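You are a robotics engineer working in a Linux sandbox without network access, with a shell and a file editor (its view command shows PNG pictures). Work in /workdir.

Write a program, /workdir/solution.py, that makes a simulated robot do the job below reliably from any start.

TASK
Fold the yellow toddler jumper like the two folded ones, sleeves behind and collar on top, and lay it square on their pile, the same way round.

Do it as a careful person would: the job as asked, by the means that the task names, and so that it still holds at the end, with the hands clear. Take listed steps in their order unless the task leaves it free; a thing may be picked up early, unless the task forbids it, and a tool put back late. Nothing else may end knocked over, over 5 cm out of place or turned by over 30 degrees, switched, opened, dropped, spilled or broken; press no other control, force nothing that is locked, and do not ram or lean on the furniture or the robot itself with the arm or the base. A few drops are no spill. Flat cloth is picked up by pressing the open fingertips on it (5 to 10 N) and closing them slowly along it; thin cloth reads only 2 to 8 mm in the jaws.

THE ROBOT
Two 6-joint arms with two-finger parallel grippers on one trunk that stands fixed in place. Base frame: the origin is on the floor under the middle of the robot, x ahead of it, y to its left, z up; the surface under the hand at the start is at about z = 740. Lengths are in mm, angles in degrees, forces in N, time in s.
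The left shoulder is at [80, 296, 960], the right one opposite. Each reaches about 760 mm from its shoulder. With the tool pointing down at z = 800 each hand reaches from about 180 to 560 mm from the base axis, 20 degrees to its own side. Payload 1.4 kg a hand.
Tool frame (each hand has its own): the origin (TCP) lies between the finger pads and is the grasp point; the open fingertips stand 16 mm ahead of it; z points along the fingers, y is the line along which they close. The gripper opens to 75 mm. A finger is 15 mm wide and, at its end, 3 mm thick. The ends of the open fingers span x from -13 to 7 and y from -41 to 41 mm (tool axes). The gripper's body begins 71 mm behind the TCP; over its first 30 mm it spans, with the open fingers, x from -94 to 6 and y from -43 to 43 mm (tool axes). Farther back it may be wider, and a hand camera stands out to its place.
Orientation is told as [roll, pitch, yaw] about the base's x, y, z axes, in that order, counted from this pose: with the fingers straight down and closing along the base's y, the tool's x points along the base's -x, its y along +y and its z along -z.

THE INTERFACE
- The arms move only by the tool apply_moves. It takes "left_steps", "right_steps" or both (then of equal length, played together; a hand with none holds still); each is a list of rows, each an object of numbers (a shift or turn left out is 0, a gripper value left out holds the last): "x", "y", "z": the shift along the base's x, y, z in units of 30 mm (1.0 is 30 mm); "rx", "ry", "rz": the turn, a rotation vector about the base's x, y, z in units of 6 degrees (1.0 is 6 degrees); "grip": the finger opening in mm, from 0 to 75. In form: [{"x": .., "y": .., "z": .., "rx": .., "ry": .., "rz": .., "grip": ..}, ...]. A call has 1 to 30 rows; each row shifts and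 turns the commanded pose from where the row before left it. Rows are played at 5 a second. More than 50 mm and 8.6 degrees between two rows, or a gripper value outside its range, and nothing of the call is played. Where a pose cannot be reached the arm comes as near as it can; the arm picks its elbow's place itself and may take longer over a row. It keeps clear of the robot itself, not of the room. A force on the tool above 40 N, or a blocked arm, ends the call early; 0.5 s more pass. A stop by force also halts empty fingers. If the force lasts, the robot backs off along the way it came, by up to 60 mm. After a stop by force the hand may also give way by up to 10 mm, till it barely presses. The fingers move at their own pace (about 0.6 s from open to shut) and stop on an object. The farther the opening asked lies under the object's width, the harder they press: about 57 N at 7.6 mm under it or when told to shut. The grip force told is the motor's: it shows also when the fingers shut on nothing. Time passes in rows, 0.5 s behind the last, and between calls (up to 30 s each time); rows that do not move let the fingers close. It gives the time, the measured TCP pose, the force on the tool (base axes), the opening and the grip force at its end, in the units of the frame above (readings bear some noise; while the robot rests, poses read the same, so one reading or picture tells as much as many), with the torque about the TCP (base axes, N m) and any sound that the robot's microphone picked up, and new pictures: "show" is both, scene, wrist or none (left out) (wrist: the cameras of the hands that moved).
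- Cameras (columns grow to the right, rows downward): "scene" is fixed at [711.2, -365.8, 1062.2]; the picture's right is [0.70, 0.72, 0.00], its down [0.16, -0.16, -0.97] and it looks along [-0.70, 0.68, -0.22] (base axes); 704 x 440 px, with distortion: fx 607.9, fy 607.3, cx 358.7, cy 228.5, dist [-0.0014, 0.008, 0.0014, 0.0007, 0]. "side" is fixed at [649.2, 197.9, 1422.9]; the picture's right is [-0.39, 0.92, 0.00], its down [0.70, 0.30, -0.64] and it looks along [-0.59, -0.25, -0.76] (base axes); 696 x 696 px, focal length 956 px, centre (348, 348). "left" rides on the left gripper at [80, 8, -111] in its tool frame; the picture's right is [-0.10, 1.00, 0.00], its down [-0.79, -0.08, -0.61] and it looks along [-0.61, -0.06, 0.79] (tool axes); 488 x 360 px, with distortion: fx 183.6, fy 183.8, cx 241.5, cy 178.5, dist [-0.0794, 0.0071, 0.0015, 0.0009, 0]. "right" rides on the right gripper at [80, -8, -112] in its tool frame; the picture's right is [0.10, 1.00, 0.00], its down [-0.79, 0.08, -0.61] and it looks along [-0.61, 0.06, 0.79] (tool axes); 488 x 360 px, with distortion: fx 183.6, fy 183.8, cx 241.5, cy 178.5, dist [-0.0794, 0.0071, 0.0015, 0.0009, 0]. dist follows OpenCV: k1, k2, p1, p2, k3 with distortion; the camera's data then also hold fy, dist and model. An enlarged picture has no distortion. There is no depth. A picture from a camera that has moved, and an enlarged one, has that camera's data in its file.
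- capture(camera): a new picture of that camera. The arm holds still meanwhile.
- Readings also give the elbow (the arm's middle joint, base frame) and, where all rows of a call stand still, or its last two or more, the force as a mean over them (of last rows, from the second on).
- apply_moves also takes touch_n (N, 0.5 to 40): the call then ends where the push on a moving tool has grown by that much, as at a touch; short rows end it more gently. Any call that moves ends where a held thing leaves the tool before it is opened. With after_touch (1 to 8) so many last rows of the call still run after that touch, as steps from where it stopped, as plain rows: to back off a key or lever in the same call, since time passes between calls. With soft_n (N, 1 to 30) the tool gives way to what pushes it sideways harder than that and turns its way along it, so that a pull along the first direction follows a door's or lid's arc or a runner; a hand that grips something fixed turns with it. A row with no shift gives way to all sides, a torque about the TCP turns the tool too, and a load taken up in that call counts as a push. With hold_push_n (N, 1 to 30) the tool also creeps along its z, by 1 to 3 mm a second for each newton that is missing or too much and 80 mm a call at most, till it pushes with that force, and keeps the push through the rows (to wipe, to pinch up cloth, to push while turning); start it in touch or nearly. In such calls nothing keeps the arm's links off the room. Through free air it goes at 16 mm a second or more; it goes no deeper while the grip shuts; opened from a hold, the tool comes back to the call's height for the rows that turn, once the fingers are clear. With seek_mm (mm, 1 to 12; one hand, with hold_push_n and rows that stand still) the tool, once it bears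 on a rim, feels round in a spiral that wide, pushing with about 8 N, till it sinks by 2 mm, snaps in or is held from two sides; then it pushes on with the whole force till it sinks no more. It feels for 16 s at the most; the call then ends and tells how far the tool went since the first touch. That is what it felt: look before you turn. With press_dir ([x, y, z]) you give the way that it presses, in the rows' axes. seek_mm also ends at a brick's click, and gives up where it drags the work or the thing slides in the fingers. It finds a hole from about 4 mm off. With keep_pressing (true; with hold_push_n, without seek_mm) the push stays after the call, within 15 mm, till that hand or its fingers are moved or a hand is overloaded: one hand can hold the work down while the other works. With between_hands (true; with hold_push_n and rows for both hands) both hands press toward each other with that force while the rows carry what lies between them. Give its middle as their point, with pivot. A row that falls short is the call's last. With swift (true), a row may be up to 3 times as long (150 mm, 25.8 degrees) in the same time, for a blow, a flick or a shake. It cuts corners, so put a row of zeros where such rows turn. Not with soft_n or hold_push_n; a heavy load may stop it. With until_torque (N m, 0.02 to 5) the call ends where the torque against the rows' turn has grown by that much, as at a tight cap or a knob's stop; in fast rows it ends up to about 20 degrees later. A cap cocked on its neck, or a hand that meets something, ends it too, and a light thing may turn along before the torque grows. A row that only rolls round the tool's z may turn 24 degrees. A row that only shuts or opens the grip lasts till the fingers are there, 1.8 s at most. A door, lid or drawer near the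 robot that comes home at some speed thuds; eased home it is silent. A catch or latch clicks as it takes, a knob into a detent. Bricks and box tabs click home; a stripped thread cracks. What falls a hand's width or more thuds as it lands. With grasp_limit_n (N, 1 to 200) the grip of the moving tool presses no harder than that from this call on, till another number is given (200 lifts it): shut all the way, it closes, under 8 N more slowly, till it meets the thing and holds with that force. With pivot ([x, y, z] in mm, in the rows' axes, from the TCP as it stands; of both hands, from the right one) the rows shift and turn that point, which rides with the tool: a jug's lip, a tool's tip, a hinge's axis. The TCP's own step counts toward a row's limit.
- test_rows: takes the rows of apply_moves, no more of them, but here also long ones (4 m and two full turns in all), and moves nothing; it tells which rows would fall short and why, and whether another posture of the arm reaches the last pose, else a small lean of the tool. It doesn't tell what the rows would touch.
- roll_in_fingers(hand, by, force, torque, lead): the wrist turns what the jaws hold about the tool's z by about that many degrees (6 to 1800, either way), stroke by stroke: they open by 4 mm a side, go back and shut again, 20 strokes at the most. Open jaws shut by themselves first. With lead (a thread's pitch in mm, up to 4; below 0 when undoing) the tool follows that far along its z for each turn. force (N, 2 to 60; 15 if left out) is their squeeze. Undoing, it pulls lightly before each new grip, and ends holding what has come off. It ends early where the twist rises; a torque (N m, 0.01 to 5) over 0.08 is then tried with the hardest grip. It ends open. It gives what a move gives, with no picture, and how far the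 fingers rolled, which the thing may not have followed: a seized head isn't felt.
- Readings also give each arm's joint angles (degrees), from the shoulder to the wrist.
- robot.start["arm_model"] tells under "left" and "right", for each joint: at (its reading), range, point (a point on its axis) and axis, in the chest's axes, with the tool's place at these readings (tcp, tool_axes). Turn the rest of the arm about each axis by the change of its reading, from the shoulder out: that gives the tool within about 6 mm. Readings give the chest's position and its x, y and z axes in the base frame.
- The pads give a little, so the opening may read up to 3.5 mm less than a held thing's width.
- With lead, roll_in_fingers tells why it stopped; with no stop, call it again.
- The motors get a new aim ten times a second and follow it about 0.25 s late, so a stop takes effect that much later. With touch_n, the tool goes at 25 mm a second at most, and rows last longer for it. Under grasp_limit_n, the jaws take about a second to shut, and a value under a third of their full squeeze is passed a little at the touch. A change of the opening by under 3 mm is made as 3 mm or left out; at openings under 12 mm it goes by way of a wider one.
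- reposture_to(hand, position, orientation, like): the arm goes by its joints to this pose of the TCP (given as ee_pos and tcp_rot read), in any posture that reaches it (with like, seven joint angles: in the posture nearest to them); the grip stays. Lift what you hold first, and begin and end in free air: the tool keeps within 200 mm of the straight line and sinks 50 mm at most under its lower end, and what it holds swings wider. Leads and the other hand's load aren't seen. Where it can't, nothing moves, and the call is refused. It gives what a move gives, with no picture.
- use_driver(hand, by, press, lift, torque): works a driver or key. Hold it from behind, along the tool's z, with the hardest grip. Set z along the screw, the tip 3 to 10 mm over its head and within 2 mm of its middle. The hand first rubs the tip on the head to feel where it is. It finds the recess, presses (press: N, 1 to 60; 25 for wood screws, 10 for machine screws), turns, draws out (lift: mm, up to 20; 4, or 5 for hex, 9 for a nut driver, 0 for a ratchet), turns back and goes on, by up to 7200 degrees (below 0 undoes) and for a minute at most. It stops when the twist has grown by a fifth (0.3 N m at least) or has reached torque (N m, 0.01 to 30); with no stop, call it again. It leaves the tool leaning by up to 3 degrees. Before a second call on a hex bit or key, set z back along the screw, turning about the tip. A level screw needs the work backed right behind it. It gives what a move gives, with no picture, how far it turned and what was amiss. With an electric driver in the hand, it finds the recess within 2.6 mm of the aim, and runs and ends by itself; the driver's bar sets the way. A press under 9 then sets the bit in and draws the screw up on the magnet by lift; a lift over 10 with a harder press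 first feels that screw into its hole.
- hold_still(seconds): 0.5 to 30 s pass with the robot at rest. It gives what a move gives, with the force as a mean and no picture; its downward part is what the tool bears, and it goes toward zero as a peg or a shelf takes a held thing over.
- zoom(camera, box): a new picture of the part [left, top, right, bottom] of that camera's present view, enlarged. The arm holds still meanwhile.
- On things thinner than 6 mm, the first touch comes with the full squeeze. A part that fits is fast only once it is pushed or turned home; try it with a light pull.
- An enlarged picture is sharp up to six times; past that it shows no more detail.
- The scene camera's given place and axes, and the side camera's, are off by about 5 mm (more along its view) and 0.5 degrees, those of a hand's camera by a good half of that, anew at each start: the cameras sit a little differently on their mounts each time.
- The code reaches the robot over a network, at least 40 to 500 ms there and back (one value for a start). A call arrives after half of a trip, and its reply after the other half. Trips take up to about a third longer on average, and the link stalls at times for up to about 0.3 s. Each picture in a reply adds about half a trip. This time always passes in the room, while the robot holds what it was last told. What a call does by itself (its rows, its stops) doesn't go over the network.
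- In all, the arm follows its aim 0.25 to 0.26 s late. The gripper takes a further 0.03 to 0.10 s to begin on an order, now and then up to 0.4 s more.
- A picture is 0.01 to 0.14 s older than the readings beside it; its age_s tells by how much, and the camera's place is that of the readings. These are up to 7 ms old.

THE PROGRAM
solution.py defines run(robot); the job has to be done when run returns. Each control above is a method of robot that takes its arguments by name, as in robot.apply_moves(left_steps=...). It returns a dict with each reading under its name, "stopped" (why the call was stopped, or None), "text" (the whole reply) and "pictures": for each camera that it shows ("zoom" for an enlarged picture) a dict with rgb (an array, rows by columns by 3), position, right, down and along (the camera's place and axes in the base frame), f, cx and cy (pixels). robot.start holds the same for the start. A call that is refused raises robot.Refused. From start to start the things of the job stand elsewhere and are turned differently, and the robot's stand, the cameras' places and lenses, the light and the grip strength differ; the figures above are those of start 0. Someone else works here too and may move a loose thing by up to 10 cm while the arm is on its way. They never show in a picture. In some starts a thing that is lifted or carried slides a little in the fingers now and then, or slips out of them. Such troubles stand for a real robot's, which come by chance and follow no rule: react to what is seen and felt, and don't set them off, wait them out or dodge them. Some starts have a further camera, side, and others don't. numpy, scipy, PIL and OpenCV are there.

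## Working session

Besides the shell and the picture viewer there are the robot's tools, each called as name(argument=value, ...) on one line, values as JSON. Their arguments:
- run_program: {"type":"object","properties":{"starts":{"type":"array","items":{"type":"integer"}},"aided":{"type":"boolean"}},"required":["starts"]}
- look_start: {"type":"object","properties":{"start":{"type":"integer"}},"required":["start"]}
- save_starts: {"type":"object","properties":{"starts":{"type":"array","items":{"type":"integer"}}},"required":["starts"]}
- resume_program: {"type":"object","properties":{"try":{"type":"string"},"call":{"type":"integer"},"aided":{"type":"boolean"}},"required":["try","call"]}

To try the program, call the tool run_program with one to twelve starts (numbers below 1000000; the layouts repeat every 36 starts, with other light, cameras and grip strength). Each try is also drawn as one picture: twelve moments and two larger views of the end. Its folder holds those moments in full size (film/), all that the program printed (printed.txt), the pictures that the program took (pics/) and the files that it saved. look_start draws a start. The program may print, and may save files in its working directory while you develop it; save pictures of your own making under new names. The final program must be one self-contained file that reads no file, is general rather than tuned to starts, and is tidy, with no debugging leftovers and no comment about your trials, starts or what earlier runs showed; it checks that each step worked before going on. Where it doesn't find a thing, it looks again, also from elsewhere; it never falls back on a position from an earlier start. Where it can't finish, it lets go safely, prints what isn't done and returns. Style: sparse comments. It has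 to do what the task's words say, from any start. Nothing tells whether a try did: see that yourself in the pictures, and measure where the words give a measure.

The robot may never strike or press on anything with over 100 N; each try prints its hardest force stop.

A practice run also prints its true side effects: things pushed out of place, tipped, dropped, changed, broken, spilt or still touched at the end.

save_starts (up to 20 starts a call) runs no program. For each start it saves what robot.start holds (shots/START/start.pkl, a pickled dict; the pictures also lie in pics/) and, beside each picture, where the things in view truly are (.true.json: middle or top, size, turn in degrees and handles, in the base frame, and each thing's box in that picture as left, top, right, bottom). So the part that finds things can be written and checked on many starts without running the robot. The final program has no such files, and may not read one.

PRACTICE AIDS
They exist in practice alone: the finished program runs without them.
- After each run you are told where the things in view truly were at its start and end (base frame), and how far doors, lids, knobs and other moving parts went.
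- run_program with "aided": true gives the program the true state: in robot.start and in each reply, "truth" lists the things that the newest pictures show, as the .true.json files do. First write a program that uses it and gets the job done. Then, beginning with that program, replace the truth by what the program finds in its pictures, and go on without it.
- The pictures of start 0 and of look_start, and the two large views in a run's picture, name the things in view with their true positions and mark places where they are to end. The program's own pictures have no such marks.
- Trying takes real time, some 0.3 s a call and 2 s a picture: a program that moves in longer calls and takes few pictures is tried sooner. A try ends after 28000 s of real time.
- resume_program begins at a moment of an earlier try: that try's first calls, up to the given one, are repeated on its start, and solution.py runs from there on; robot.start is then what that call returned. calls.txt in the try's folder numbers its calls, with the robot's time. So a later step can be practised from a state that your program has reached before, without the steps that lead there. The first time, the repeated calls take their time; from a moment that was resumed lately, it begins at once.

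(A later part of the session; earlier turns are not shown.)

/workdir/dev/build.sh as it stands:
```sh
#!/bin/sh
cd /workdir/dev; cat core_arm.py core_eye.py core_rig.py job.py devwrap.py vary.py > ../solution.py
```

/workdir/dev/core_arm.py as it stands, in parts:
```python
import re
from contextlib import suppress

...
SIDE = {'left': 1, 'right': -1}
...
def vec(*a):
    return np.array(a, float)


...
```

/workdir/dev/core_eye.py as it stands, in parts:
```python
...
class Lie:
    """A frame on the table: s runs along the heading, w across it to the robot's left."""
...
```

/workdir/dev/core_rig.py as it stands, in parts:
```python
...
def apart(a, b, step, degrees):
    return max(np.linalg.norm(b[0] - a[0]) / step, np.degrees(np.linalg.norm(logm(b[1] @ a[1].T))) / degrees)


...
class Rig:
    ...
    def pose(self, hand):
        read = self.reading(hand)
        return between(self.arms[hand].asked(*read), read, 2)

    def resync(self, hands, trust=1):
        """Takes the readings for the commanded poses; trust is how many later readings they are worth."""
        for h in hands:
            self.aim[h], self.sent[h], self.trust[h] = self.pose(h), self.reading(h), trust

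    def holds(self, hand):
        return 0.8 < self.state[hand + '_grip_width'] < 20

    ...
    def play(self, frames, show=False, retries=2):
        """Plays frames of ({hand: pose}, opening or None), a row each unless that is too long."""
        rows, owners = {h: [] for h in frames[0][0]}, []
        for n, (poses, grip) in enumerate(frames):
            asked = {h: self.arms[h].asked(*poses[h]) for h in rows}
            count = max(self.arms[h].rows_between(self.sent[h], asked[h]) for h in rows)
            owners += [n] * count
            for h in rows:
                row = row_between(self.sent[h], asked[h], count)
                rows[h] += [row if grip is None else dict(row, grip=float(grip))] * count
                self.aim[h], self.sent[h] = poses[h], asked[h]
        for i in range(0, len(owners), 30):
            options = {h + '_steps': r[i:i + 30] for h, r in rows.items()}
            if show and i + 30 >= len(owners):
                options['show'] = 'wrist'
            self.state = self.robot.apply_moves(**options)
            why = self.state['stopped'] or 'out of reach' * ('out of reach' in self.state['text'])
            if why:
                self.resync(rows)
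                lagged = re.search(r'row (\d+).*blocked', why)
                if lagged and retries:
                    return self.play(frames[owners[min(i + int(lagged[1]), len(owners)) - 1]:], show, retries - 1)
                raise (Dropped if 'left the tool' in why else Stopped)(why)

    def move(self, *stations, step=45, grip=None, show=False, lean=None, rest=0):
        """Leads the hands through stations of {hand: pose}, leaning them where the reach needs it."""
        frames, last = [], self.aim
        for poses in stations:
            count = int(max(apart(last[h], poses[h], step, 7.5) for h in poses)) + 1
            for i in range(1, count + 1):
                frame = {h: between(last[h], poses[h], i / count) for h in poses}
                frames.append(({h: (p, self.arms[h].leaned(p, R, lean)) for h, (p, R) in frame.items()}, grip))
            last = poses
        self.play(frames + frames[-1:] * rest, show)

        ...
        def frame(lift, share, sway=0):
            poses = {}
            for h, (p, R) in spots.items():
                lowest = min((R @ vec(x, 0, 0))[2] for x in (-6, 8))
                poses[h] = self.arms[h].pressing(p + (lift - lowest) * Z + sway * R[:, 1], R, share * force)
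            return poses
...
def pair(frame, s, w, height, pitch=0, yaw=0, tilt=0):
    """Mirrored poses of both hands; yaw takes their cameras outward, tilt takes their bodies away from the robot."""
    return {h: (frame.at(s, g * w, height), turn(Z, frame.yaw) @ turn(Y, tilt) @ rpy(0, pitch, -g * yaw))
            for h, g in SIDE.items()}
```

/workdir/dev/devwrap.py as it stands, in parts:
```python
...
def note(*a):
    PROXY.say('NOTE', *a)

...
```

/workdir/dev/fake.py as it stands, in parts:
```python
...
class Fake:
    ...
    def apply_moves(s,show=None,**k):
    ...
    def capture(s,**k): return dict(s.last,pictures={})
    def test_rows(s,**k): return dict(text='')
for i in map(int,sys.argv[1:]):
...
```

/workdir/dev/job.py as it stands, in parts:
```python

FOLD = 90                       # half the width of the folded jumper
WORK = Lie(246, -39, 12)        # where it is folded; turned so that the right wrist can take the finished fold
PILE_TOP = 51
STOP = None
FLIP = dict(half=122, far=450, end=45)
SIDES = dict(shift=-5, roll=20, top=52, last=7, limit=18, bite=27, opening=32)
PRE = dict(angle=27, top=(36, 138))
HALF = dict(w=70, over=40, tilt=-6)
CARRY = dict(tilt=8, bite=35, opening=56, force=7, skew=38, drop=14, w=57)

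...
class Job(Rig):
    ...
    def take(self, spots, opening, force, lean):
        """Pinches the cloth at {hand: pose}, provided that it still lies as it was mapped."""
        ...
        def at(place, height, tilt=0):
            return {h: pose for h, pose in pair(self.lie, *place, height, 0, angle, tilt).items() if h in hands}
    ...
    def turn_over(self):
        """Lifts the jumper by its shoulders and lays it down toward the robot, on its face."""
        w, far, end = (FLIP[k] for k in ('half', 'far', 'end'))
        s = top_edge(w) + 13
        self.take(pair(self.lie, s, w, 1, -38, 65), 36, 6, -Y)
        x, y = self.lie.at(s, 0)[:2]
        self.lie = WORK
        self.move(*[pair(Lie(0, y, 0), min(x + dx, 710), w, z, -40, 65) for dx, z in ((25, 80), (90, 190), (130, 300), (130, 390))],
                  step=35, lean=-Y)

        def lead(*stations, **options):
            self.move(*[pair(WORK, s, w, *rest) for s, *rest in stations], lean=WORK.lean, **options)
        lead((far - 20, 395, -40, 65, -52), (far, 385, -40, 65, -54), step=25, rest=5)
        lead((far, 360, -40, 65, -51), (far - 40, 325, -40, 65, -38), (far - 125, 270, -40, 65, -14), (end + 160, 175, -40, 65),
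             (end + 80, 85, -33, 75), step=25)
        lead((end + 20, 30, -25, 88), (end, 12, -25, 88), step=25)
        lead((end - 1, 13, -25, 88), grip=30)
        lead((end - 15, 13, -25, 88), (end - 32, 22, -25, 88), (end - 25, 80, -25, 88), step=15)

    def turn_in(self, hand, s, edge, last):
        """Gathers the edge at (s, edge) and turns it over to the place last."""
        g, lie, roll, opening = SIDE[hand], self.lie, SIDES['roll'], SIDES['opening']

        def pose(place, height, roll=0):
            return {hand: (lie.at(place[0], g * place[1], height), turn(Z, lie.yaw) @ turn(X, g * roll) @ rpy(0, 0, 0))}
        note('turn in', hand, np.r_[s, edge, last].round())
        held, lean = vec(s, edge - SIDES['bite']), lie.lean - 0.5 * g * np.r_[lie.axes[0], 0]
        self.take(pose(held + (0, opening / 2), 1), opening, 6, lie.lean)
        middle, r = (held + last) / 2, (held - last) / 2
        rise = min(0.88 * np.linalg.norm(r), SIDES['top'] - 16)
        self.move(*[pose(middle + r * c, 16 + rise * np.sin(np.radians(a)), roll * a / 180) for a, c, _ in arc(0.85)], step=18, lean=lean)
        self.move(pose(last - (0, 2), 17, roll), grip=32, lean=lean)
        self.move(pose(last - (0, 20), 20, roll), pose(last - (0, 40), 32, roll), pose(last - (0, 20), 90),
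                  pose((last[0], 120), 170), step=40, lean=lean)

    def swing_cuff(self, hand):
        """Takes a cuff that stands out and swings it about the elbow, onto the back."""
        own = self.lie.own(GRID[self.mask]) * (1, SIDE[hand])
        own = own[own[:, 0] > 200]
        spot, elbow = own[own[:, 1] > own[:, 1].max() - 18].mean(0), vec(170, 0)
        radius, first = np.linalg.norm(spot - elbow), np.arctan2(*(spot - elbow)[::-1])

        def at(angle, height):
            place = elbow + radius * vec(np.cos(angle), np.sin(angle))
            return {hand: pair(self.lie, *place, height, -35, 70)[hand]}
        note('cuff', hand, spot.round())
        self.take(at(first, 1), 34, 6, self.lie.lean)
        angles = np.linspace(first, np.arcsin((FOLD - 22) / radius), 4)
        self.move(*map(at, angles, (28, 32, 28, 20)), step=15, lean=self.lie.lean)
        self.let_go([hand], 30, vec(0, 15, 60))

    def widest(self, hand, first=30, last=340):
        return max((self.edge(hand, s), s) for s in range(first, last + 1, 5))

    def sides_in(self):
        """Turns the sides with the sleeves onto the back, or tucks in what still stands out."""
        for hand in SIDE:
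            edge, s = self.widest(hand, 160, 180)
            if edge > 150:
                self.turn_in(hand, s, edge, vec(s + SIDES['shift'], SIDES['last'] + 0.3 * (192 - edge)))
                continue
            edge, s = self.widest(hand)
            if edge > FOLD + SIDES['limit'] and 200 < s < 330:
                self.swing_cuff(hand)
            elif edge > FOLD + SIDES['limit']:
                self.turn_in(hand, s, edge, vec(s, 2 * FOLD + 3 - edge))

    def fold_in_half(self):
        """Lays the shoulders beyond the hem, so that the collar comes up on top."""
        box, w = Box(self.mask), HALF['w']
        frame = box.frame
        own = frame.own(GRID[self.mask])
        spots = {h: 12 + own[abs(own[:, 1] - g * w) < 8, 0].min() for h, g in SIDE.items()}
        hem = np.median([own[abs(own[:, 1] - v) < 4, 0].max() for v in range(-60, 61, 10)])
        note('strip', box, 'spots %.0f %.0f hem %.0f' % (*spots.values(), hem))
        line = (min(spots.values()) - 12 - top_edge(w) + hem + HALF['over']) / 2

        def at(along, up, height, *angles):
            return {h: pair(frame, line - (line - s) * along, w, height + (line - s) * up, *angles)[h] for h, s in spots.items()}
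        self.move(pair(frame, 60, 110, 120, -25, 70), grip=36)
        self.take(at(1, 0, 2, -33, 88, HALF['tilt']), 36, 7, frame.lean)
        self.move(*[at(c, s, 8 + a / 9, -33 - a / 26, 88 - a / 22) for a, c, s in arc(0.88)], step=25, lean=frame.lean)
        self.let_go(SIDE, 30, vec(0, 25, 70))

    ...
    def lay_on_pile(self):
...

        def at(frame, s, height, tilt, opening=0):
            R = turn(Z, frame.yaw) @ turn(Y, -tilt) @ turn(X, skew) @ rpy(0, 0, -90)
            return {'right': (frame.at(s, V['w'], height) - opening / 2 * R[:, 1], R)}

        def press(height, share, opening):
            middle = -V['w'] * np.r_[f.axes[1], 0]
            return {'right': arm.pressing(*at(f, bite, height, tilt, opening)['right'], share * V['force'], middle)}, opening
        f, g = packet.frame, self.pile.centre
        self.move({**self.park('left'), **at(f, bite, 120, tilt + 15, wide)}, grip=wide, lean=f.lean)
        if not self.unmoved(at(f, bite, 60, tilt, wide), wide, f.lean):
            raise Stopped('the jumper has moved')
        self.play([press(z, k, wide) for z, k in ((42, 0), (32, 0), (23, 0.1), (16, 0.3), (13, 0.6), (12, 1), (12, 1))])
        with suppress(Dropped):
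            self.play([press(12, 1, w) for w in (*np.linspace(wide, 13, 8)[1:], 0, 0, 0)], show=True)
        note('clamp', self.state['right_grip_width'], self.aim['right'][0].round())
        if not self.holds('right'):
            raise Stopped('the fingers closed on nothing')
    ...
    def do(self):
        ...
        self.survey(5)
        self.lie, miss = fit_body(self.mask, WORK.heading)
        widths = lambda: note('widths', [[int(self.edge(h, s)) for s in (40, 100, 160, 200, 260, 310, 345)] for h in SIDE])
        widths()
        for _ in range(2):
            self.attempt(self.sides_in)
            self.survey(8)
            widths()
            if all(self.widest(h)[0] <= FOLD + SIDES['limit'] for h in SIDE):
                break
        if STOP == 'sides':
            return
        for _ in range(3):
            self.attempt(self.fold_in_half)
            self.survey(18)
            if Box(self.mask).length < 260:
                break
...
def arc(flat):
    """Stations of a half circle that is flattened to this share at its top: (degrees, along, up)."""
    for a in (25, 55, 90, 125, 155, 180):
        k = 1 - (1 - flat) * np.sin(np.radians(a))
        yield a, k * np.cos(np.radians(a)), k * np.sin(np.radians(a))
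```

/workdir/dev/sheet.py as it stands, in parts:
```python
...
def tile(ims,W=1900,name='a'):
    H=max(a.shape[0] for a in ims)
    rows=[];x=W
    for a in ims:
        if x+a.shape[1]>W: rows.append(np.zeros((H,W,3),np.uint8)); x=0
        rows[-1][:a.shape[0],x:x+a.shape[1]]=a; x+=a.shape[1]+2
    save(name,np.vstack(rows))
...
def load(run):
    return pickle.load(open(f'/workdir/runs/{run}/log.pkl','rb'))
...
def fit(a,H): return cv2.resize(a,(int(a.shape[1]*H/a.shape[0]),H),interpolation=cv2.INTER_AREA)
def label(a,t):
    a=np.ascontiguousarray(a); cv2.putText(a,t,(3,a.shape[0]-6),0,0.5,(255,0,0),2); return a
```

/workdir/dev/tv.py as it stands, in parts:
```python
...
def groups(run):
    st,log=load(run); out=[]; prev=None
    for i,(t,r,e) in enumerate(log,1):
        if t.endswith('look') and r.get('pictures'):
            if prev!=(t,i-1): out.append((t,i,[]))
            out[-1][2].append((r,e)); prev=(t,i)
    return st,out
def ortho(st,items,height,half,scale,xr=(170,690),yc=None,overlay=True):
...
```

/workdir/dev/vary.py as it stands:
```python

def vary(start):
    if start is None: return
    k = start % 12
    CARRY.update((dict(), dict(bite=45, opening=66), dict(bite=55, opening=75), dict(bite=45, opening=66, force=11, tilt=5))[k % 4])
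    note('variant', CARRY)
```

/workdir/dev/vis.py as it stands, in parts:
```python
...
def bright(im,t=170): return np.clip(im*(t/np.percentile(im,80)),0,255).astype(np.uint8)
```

View /workdir/v/a.png

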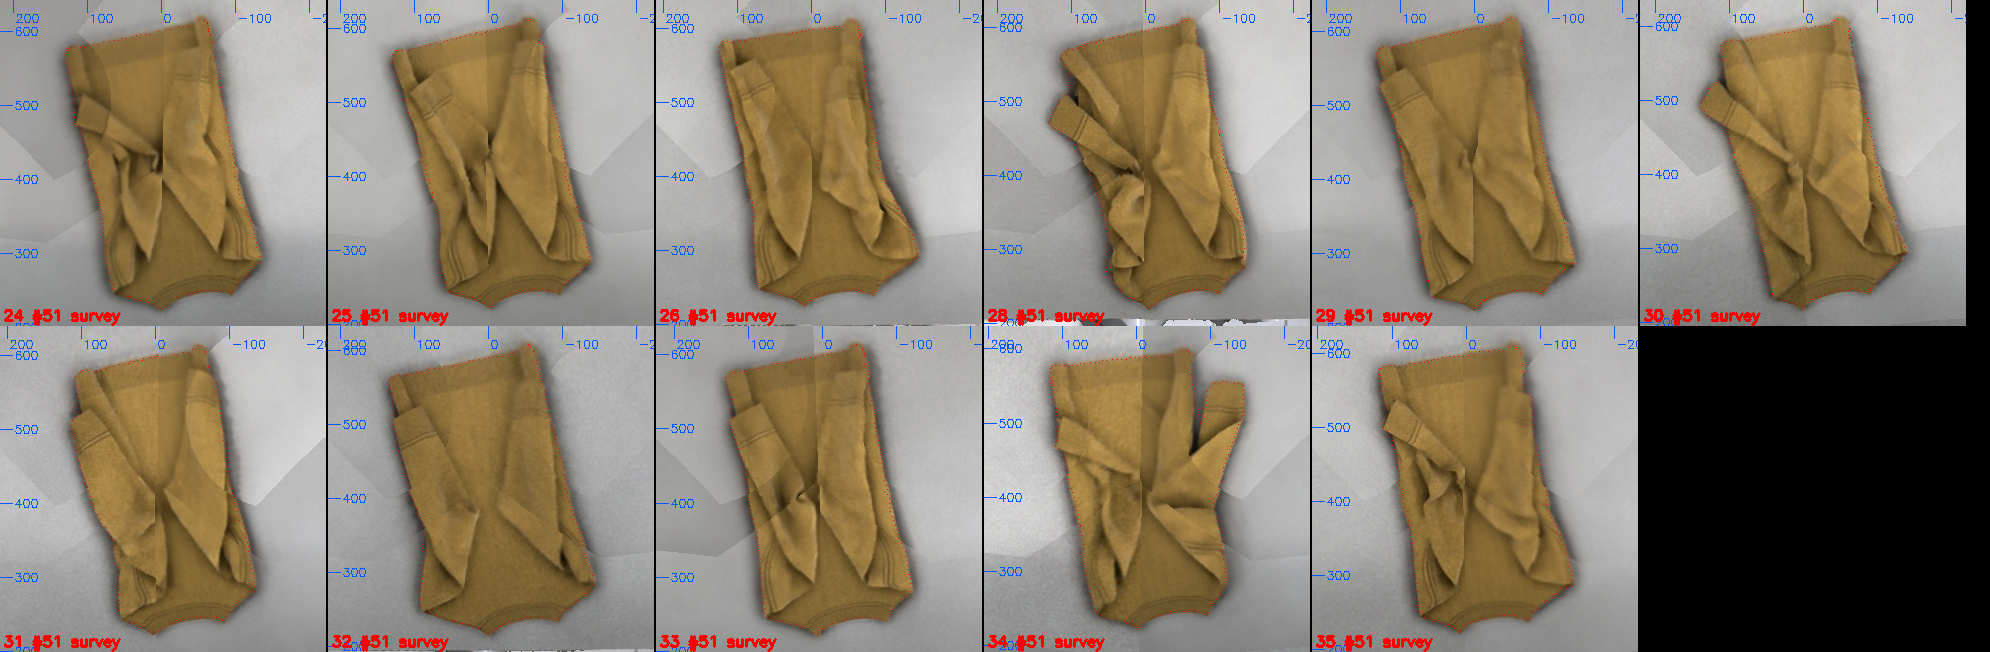

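```bash
cd /workdir/dev; cat > t35.py <<'EOF'
import sys
from sheet import *
n=sys.argv[1]; ims=[]
for s in sys.argv[2].split(','):
    log=load(f'{n}_start{s}')[1]
    seq=[(i,r) for i,(t,r,c) in enumerate(log,1) if t.startswith('sides_in') and t.endswith('look') and r.get('pictures')]
    i,r=seq[1]
    ims.append(label(fit(bright(r['pictures']['right']['rgb'],150)[::-1,::-1][60:,:300],330),f'{s} #{i} R'))
tile(ims,1990)
EOF
python3 t35.py 027 24,25,26,28,29,30,31,32,33,34,35
```

```text
(no output)
```

View /workdir/v/a.png

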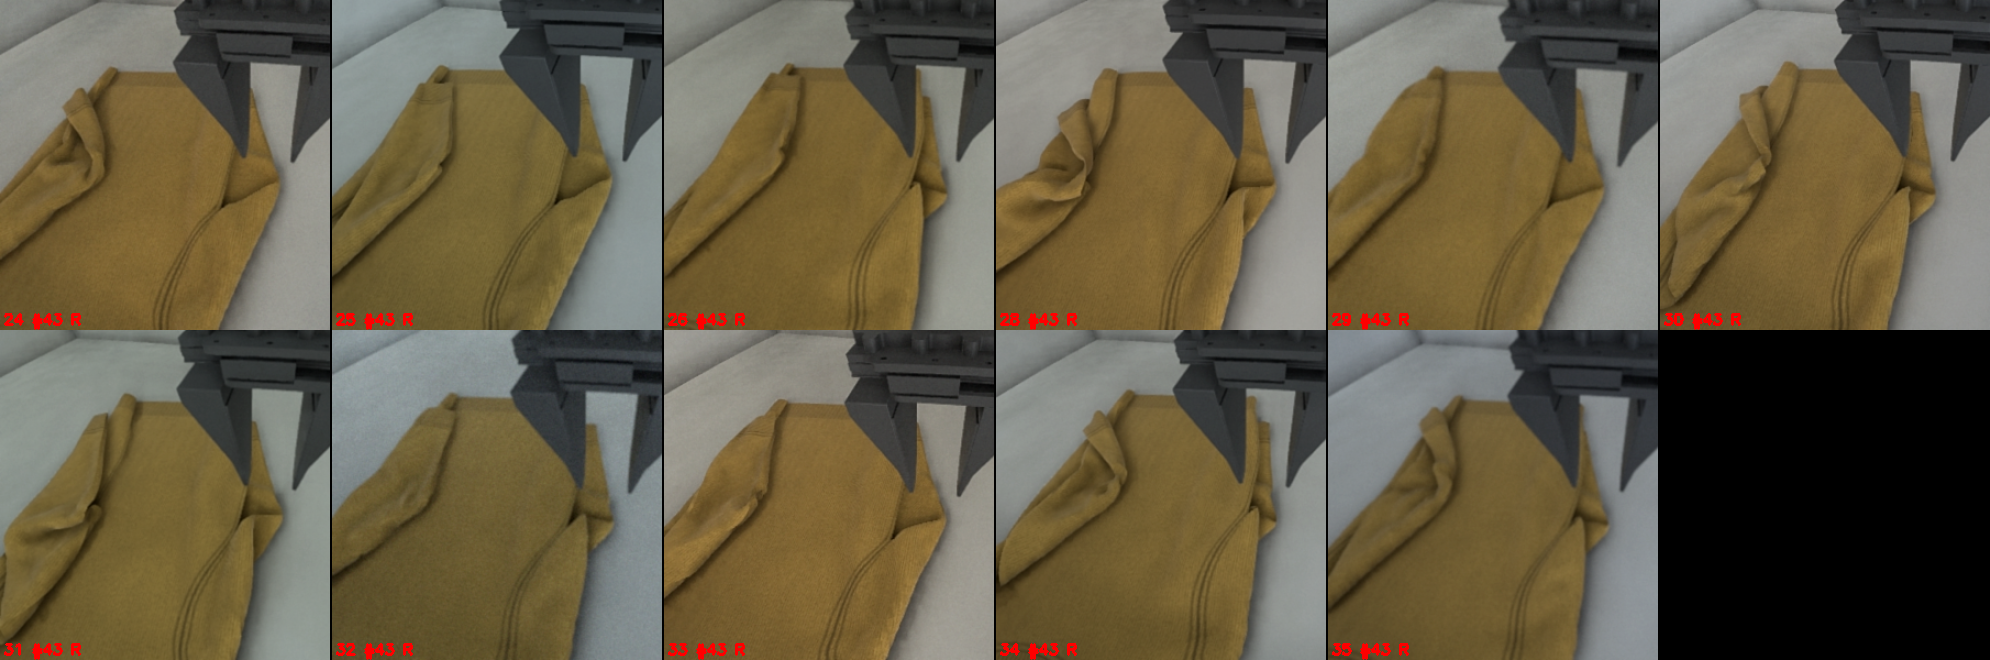

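```bash
cd /workdir/dev; python3 - <<'EOF'
exec(open('tv.py').read().split("if __name__")[0])
ims=[]
for s in '24,25,26,28,29,30,31,32,33,34,35'.split(','):
    st,gs=groups(f'027_start{s}'); sel=[g for g in gs if 'survey' in g[0]][1]
    ims.append(label(ortho(st,sel[2],5,220,1.35,None),s))
tile(ims,1990)
EOF
```

```text
(no output)
```

View /workdir/v/a.png

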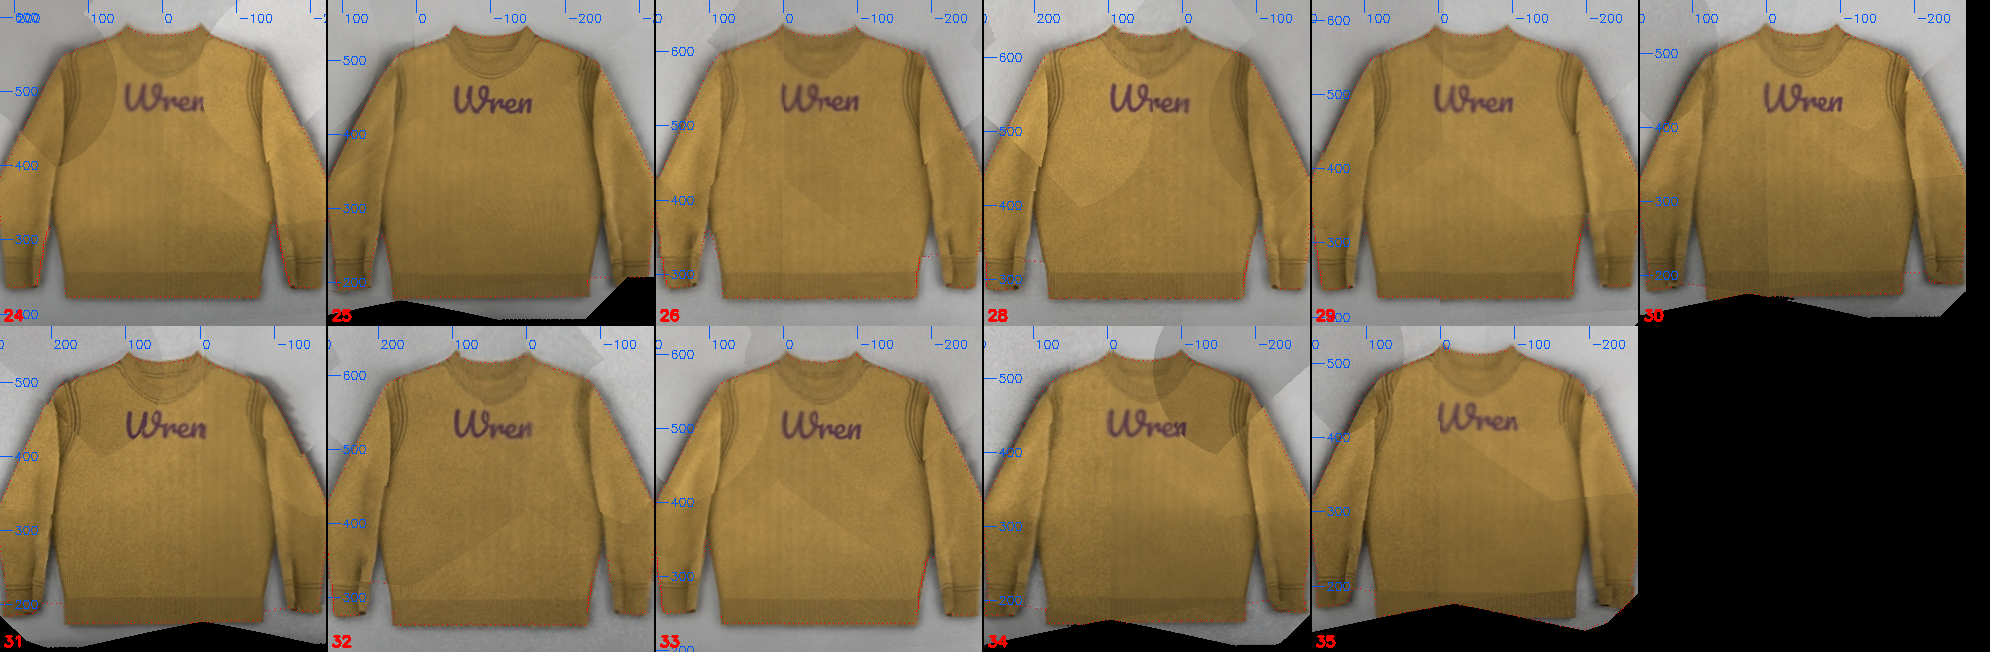

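```bash
cd /workdir/dev; python3 - <<'EOF'
import re
s=open('core_rig.py').read()
old=s[s.index("            self.state = self.robot.apply_moves(**options)"):s.index("    def move(self")]
new='''            try:
                self.state = self.robot.apply_moves(**options)
                why = self.state['stopped'] or 'out of reach' * ('out of reach' in self.state['text'])
            except self.robot.Refused as refusal:
                self.state, why = self.robot.hold_still(seconds=0.5), f'blocked: {refusal}'
            if why:
                self.resync(rows)
                if 'blocked' not in why or not retries:
                    raise (Dropped if 'left the tool' in why else Stopped)(why)
                nearest = min(owners[i:i + 30], key=lambda n: max(apart(self.aim[h], frames[n][0][h], 6, 1) for h in rows))
                return self.play(frames[nearest:], show, retries - 1)

'''
s=s.replace(old,new)
s=s.replace("return 0.8 < self.state[hand + '_grip_width'] < 20","return 0.8 < self.state[hand + '_grip_width'] < 30")
open('core_rig.py','w').write(s)
s=open('core_arm.py').read().replace("import re\n","")
open('core_arm.py','w').write(s)
s=open('job.py').read()
s=s.replace("FOLD = 90 ","FOLD = 85 ").replace("Lie(246, -39, 12)","Lie(254, -37, 12)")
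s=s.replace("FLIP = dict(half=122, far=450, end=45)","FLIP = dict(half=122, far=450, end=45, spread=0)")
s=s.replace("SIDES = dict(shift=-5, roll=20, top=52, last=7, limit=18, bite=27, opening=32)","SIDES = dict(shift=-5, roll=20, top=52, last=183, limit=16, bite=27, opening=32)")
s=s.replace("CARRY = dict(tilt=8, bite=35, opening=56, force=7, skew=38, drop=14, w=57)","CARRY = dict(tilt=8, bite=45, opening=66, force=7, skew=38, drop=14, w=57, yaw=4, shift=-7)")
s=s.replace("""        self.lie = WORK
        self.move(*[pair(Lie(0, y, 0), min(x + dx, 710), w, z, -40, 65) for dx, z in ((25, 80), (90, 190), (130, 300), (130, 390))],
                  step=35, lean=-Y)
""","""        self.lie, w = WORK, w + FLIP['spread']
        self.move(*[pair(Lie(0, y, 0), min(x + dx, 710), w, z, -40, 65) for dx, z in ((25, 80), (90, 190), (130, 300), (130, 390))],
                  step=35, lean=-Y)
""")
old=s[s.index("        middle, r = (held + last) / 2, (held - last) / 2"):s.index("    def swing_cuff")]
new='''        middle, r = (held + last) / 2, (held - last) / 2
        rise = min(0.88 * np.linalg.norm(r), SIDES['top'] - 16)
        self.move(*[pose(middle + r * c, 16 + over * a / 180 + rise * np.sin(np.radians(a)), roll * a / 180) for a, c, _ in arc(0.85)],
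                  step=18, lean=lean)
        self.move(pose(last - (0, 2), over + 17, roll), grip=32, lean=lean)
        self.move(pose(last - (0, 20), over + 20, roll), pose(last - (0, 40), over + 32, roll), pose(last - (0, 20), 90),
                  pose((last[0], 120), 170), step=40, lean=lean)

'''
s=s.replace(old,new).replace("def turn_in(self, hand, s, edge, last):","def turn_in(self, hand, s, edge, last, over=0):")
old=s[s.index("    def sides_in(self):"):s.index("    def fold_in_half")]
new='''    def flaw(self, hand):
        """What still stands out on this hand's side: the whole side, the cuff, the shoulder or nothing."""
        usual = np.median([self.edge(hand, s) for s in range(60, 350, 10)])
        if self.edge(hand, 170, 15) > 150:
            return 'side'
        if self.edge(hand, 265, 65) > min(usual, 100) + SIDES['limit']:
            return 'cuff'
        if self.edge(hand, 70, 45) > 122:
            return 'shoulder'

    def sides_in(self):
        """Turns the sides with the sleeves onto the back, or tucks in what still stands out."""
        for hand in SIDE:
            flaw = self.flaw(hand)
            if flaw == 'side':
                edge, s = self.widest(hand, 160, 180)
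                self.turn_in(hand, s, edge, vec(s + SIDES['shift'], SIDES['last'] - edge), 7 * (hand == 'right'))
            elif flaw == 'cuff':
                self.swing_cuff(hand)
            elif flaw == 'shoulder':
                edge, s = self.widest(hand, 30, 110)
                self.turn_in(hand, s, edge, vec(s, 2 * FOLD - 5 - edge))

'''
s=s.replace(old,new)
s=s.replace("            if all(self.widest(h)[0] <= FOLD + SIDES['limit'] for h in SIDE):","            if not any(map(self.flaw, SIDE)):")
s=s.replace("self.take(at(1, 0, 2, -33, 88, HALF['tilt']), 36, 7, frame.lean)","self.take(at(1, 0, 2, -33, 97, HALF['tilt']), 36, 7, frame.lean)")
s=s.replace("-33 - a / 26, 88 - a / 22)","-33 - a / 26, 97 - a / 11)")
s=s.replace("""        f, g = packet.frame, self.pile.centre
""","""        f = Lie(*packet.frame.origin, packet.frame.yaw + V['yaw'])
        g = Lie(*self.pile.centre.at(0, V['shift'])[:2], self.pile.centre.yaw)
""")
open('job.py','w').write(s)
open('vary.py','w').write('''
def vary(start):
    if start is None: return
    k = start % 4
    half, top, angle, spread = ((130, (40, 148), 25, 0), (130, (40, 148), 25, 5), (138, (44, 156), 24, 3), (134, (38, 143), 27, 3))[k]
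    FLIP.update(half=half, spread=spread); PRE.update(top=top, angle=angle)
    note('variant', k, FLIP, PRE)
''')
s=open('fake.py').read()
s=s.replace("    def test_rows(s,**k)","    def hold_still(s,**k): return dict(s.last,pictures={})\n    def test_rows(s,**k)")
open('fake.py','w').write(s)
EOF
./build.sh; time V=1 python3 fake.py 0 2 15 18 2>&1 | cut -c1-200
```

```text
NOTE variant 0 {'half': 130, 'far': 450, 'end': 45, 'spread': 0} {'angle': 25, 'top': (40, 148)}
NOTE jumper [546.7  99.7 180. ] miss 0.3 18 [array([ 0. ,  0.2, -0.4,  0.4,  0. ,  0. ]), array([ 0. ,  0.2, -0.4,  0.4, -0. , -0. ])]
NOTE moved? 98 [2.  2.5 3.1]
NOTE pinch 0 [4, 4]
NOTE body [545.2 100.5 180.  369.1] miss 0.1 0.8
NOTE moved? 104 [2.2 2.6 2.8]
NOTE pinch 0 [4, 4]
NOTE body [255.8 -35.9  12.  368.2] miss 0.6 1.3
NOTE widths [[147, 176, 195, 193, 172, 156, 132], [148, 177, 196, 192, 174, 156, 132]]
NOTE turn in left [180. 199. 175. -16.]
NOTE moved? 60 [1.4 2.  2.3]
NOTE pinch 0 [4]
NOTE turn in right [180. 199. 175. -16.]
NOTE moved? 58 [1.4 1.9 2.1]
NOTE pinch 0 [4]
NOTE widths [[90, 90, 89, 89, 89, 89, 89], [93, 91, 90, 90, 90, 89, 91]]
NOTE strip middle [433.   1.] yaw 12.1 size 357 x 181 out 10 spots 16 18 hem 356
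NOTE moved? 134 [1.1 1.5 2.5]
NOTE pinch 0 [4, 4]
NOTE pile middle [ 305. -453.] yaw 0.1 size 188 x 188 out 4
NOTE packet middle [543.  24.] yaw 12.1 size 189 x 182 out 3
NOTE moved? 81 [2.6 3.3 4. ]
NOTE clamp 4 [460.  55. 713.]
NOTE end 30
NOTE on pile middle [ 308. -453.] yaw 0.0 size 190 x 184 out 2 off [3. 0.]
NOTE variant 2 {'half': 138, 'far': 450, 'end': 45, 'spread': 3} {'angle': 24, 'top': (44, 156)}
NOTE jumper [617.6  74.7 180. ] miss 0.3 18 [array([ 0. ,  0.1, -0.2,  0.2,  0. , -0. ]), array([ 0. ,  0.1, -0.2,  0.3,  0. , -0. ])]
NOTE moved? 105 [1.5 2.1 2.6]
NOTE pinch 0 [4, 4]
NOTE body [616.1  74.9 180.  370. ] miss 0.1 0.9
NOTE moved? 109 [2.1 2.5 2.7]
NOTE pinch 0 [4, 4]
NOTE body [255.7 -36.1  12.  368.5] miss 0.6 1.2
NOTE widths [[147, 176, 195, 191, 173, 156, 132], [148, 177, 196, 192, 174, 156, 133]]
NOTE turn in left [180. 198. 175. -15.]
NOTE moved? 76 [1.4 2.  2.4]
NOTE pinch 0 [4]
NOTE turn in right [180. 199. 175. -16.]
NOTE moved? 58 [1.2 1.6 2.2]
NOTE pinch 0 [4]
NOTE widths [[90, 89, 89, 89, 89, 89, 89], [92, 91, 90, 91, 90, 91, 91]]
NOTE strip middle [433.   1.] yaw 12.1 size 357 x 181 out 10 spots 16 18 hem 357
NOTE moved? 135 [1.3 1.8 2.6]
NOTE pinch 0 [4, 4]
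NOTE pile middle [ 355. -454.] yaw 0.2 size 187 x 188 out 3
NOTE packet middle [543.  24.] yaw 12.1 size 189 x 181 out 3
NOTE moved? 81 [2.7 3.6 4.2]
NOTE clamp 4 [460.  55. 713.]
NOTE end 30
NOTE on pile middle [ 358. -453.] yaw 0.1 size 190 x 185 out 2 off [3. 0.]
NOTE variant 3 {'half': 134, 'far': 450, 'end': 45, 'spread': 3} {'angle': 27, 'top': (38, 143)}
NOTE jumper [650.5 -99.7 180. ] miss 0.3 18 [array([ 0. ,  0.1, -0.3,  0.4,  0. , -0. ]), array([ 0. ,  0.1, -0.2,  0.2,  0. , -0. ])]
NOTE moved? 99 [1.7 2.1 2.7]
NOTE pinch 0 [4, 4]
NOTE body [648.8 -99.6 180.  369.1] miss 0.4 1.0
NOTE moved? 107 [2.2 2.6 3. ]
NOTE pinch 0 [4, 4]
NOTE body [255.7 -36.4  12.  368.5] miss 0.6 1.1
NOTE widths [[148, 176, 194, 192, 173, 156, 132], [148, 177, 196, 192, 172, 156, 133]]
NOTE turn in left [180. 199. 175. -16.]
NOTE moved? 55 [1.3 1.7 2.2]
NOTE pinch 0 [4]
NOTE turn in right [180. 199. 175. -16.]
NOTE moved? 59 [1.4 1.9 2.3]
NOTE pinch 0 [4]
NOTE widths [[90, 90, 90, 90, 89, 90, 90], [91, 91, 90, 90, 90, 89, 90]]
NOTE strip middle [434.   1.] yaw 12.1 size 357 x 181 out 8 spots 16 18 hem 357
NOTE moved? 129 [1.4 2.  2.6]
NOTE pinch 0 [4, 4]
NOTE pile middle [ 405. -604.] yaw 0.0 size 188 x 189 out 2
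NOTE packet middle [543.  24.] yaw 12.0 size 189 x 182 out 3
NOTE moved? 81 [2.7 3.4 4.5]
NOTE clamp 4 [461.  55. 713.]
NOTE end 30
NOTE on pile middle [ 408. -603.] yaw 0.1 size 190 x 185 out 2 off [3. 0.]
NOTE variant 2 {'half': 138, 'far': 450, 'end': 45, 'spread': 3} {'angle': 24, 'top': (44, 156)}
NOTE jumper [550.7 -99.9 180. ] miss 0.3 18 [array([ 0. ,  0.2, -0.4,  0.4, -0. , -0. ]), array([ 0. ,  0.2, -0.4,  0.4,  0. ,  0. ])]
NOTE moved? 108 [1.5 2.1 2.8]
NOTE pinch 0 [4, 4]
NOTE body [549.1 -98.6 180.3 367.7] miss 0.6 1.0
NOTE moved? 110 [2.3 2.7 3. ]
NOTE pinch 0 [4, 4]
NOTE body [255.8 -36.5  12.  368.3] miss 0.6 1.2
NOTE widths [[148, 176, 194, 192, 173, 154, 132], [148, 177, 196, 192, 172, 156, 133]]
NOTE turn in left [180. 198. 175. -15.]
NOTE moved? 56 [1.5 1.9 2.1]
NOTE pinch 0 [4]
NOTE turn in right [180. 199. 175. -16.]
NOTE moved? 58 [1.4 1.6 2.2]
NOTE pinch 0 [4]
NOTE widths [[90, 90, 89, 89, 89, 89, 89], [92, 91, 90, 90, 90, 91, 90]]
NOTE strip middle [433.   1.] yaw 12.1 size 357 x 181 out 9 spots 16 18 hem 357
NOTE moved? 138 [1.1 1.6 2.5]
NOTE pinch 0 [4, 4]
NOTE pile middle [ 305. -603.] yaw 0.1 size 187 x 188 out 3
NOTE packet middle [543.  24.] yaw 12.1 size 189 x 182 out 3
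NOTE moved? 81 [2.7 3.2 4. ]
NOTE clamp 4 [460.  54. 713.]
NOTE end 30
NOTE on pile middle [ 308. -603.] yaw 0.0 size 190 x 184 out 2 off [3. 0.]
start 0
  time 200 calls 80
start 2
  time 198 calls 80
start 15
  time 203 calls 80
start 18
  time 204 calls 80
real	0m37.463s
user	0m35.044s
sys	0m2.588s
```

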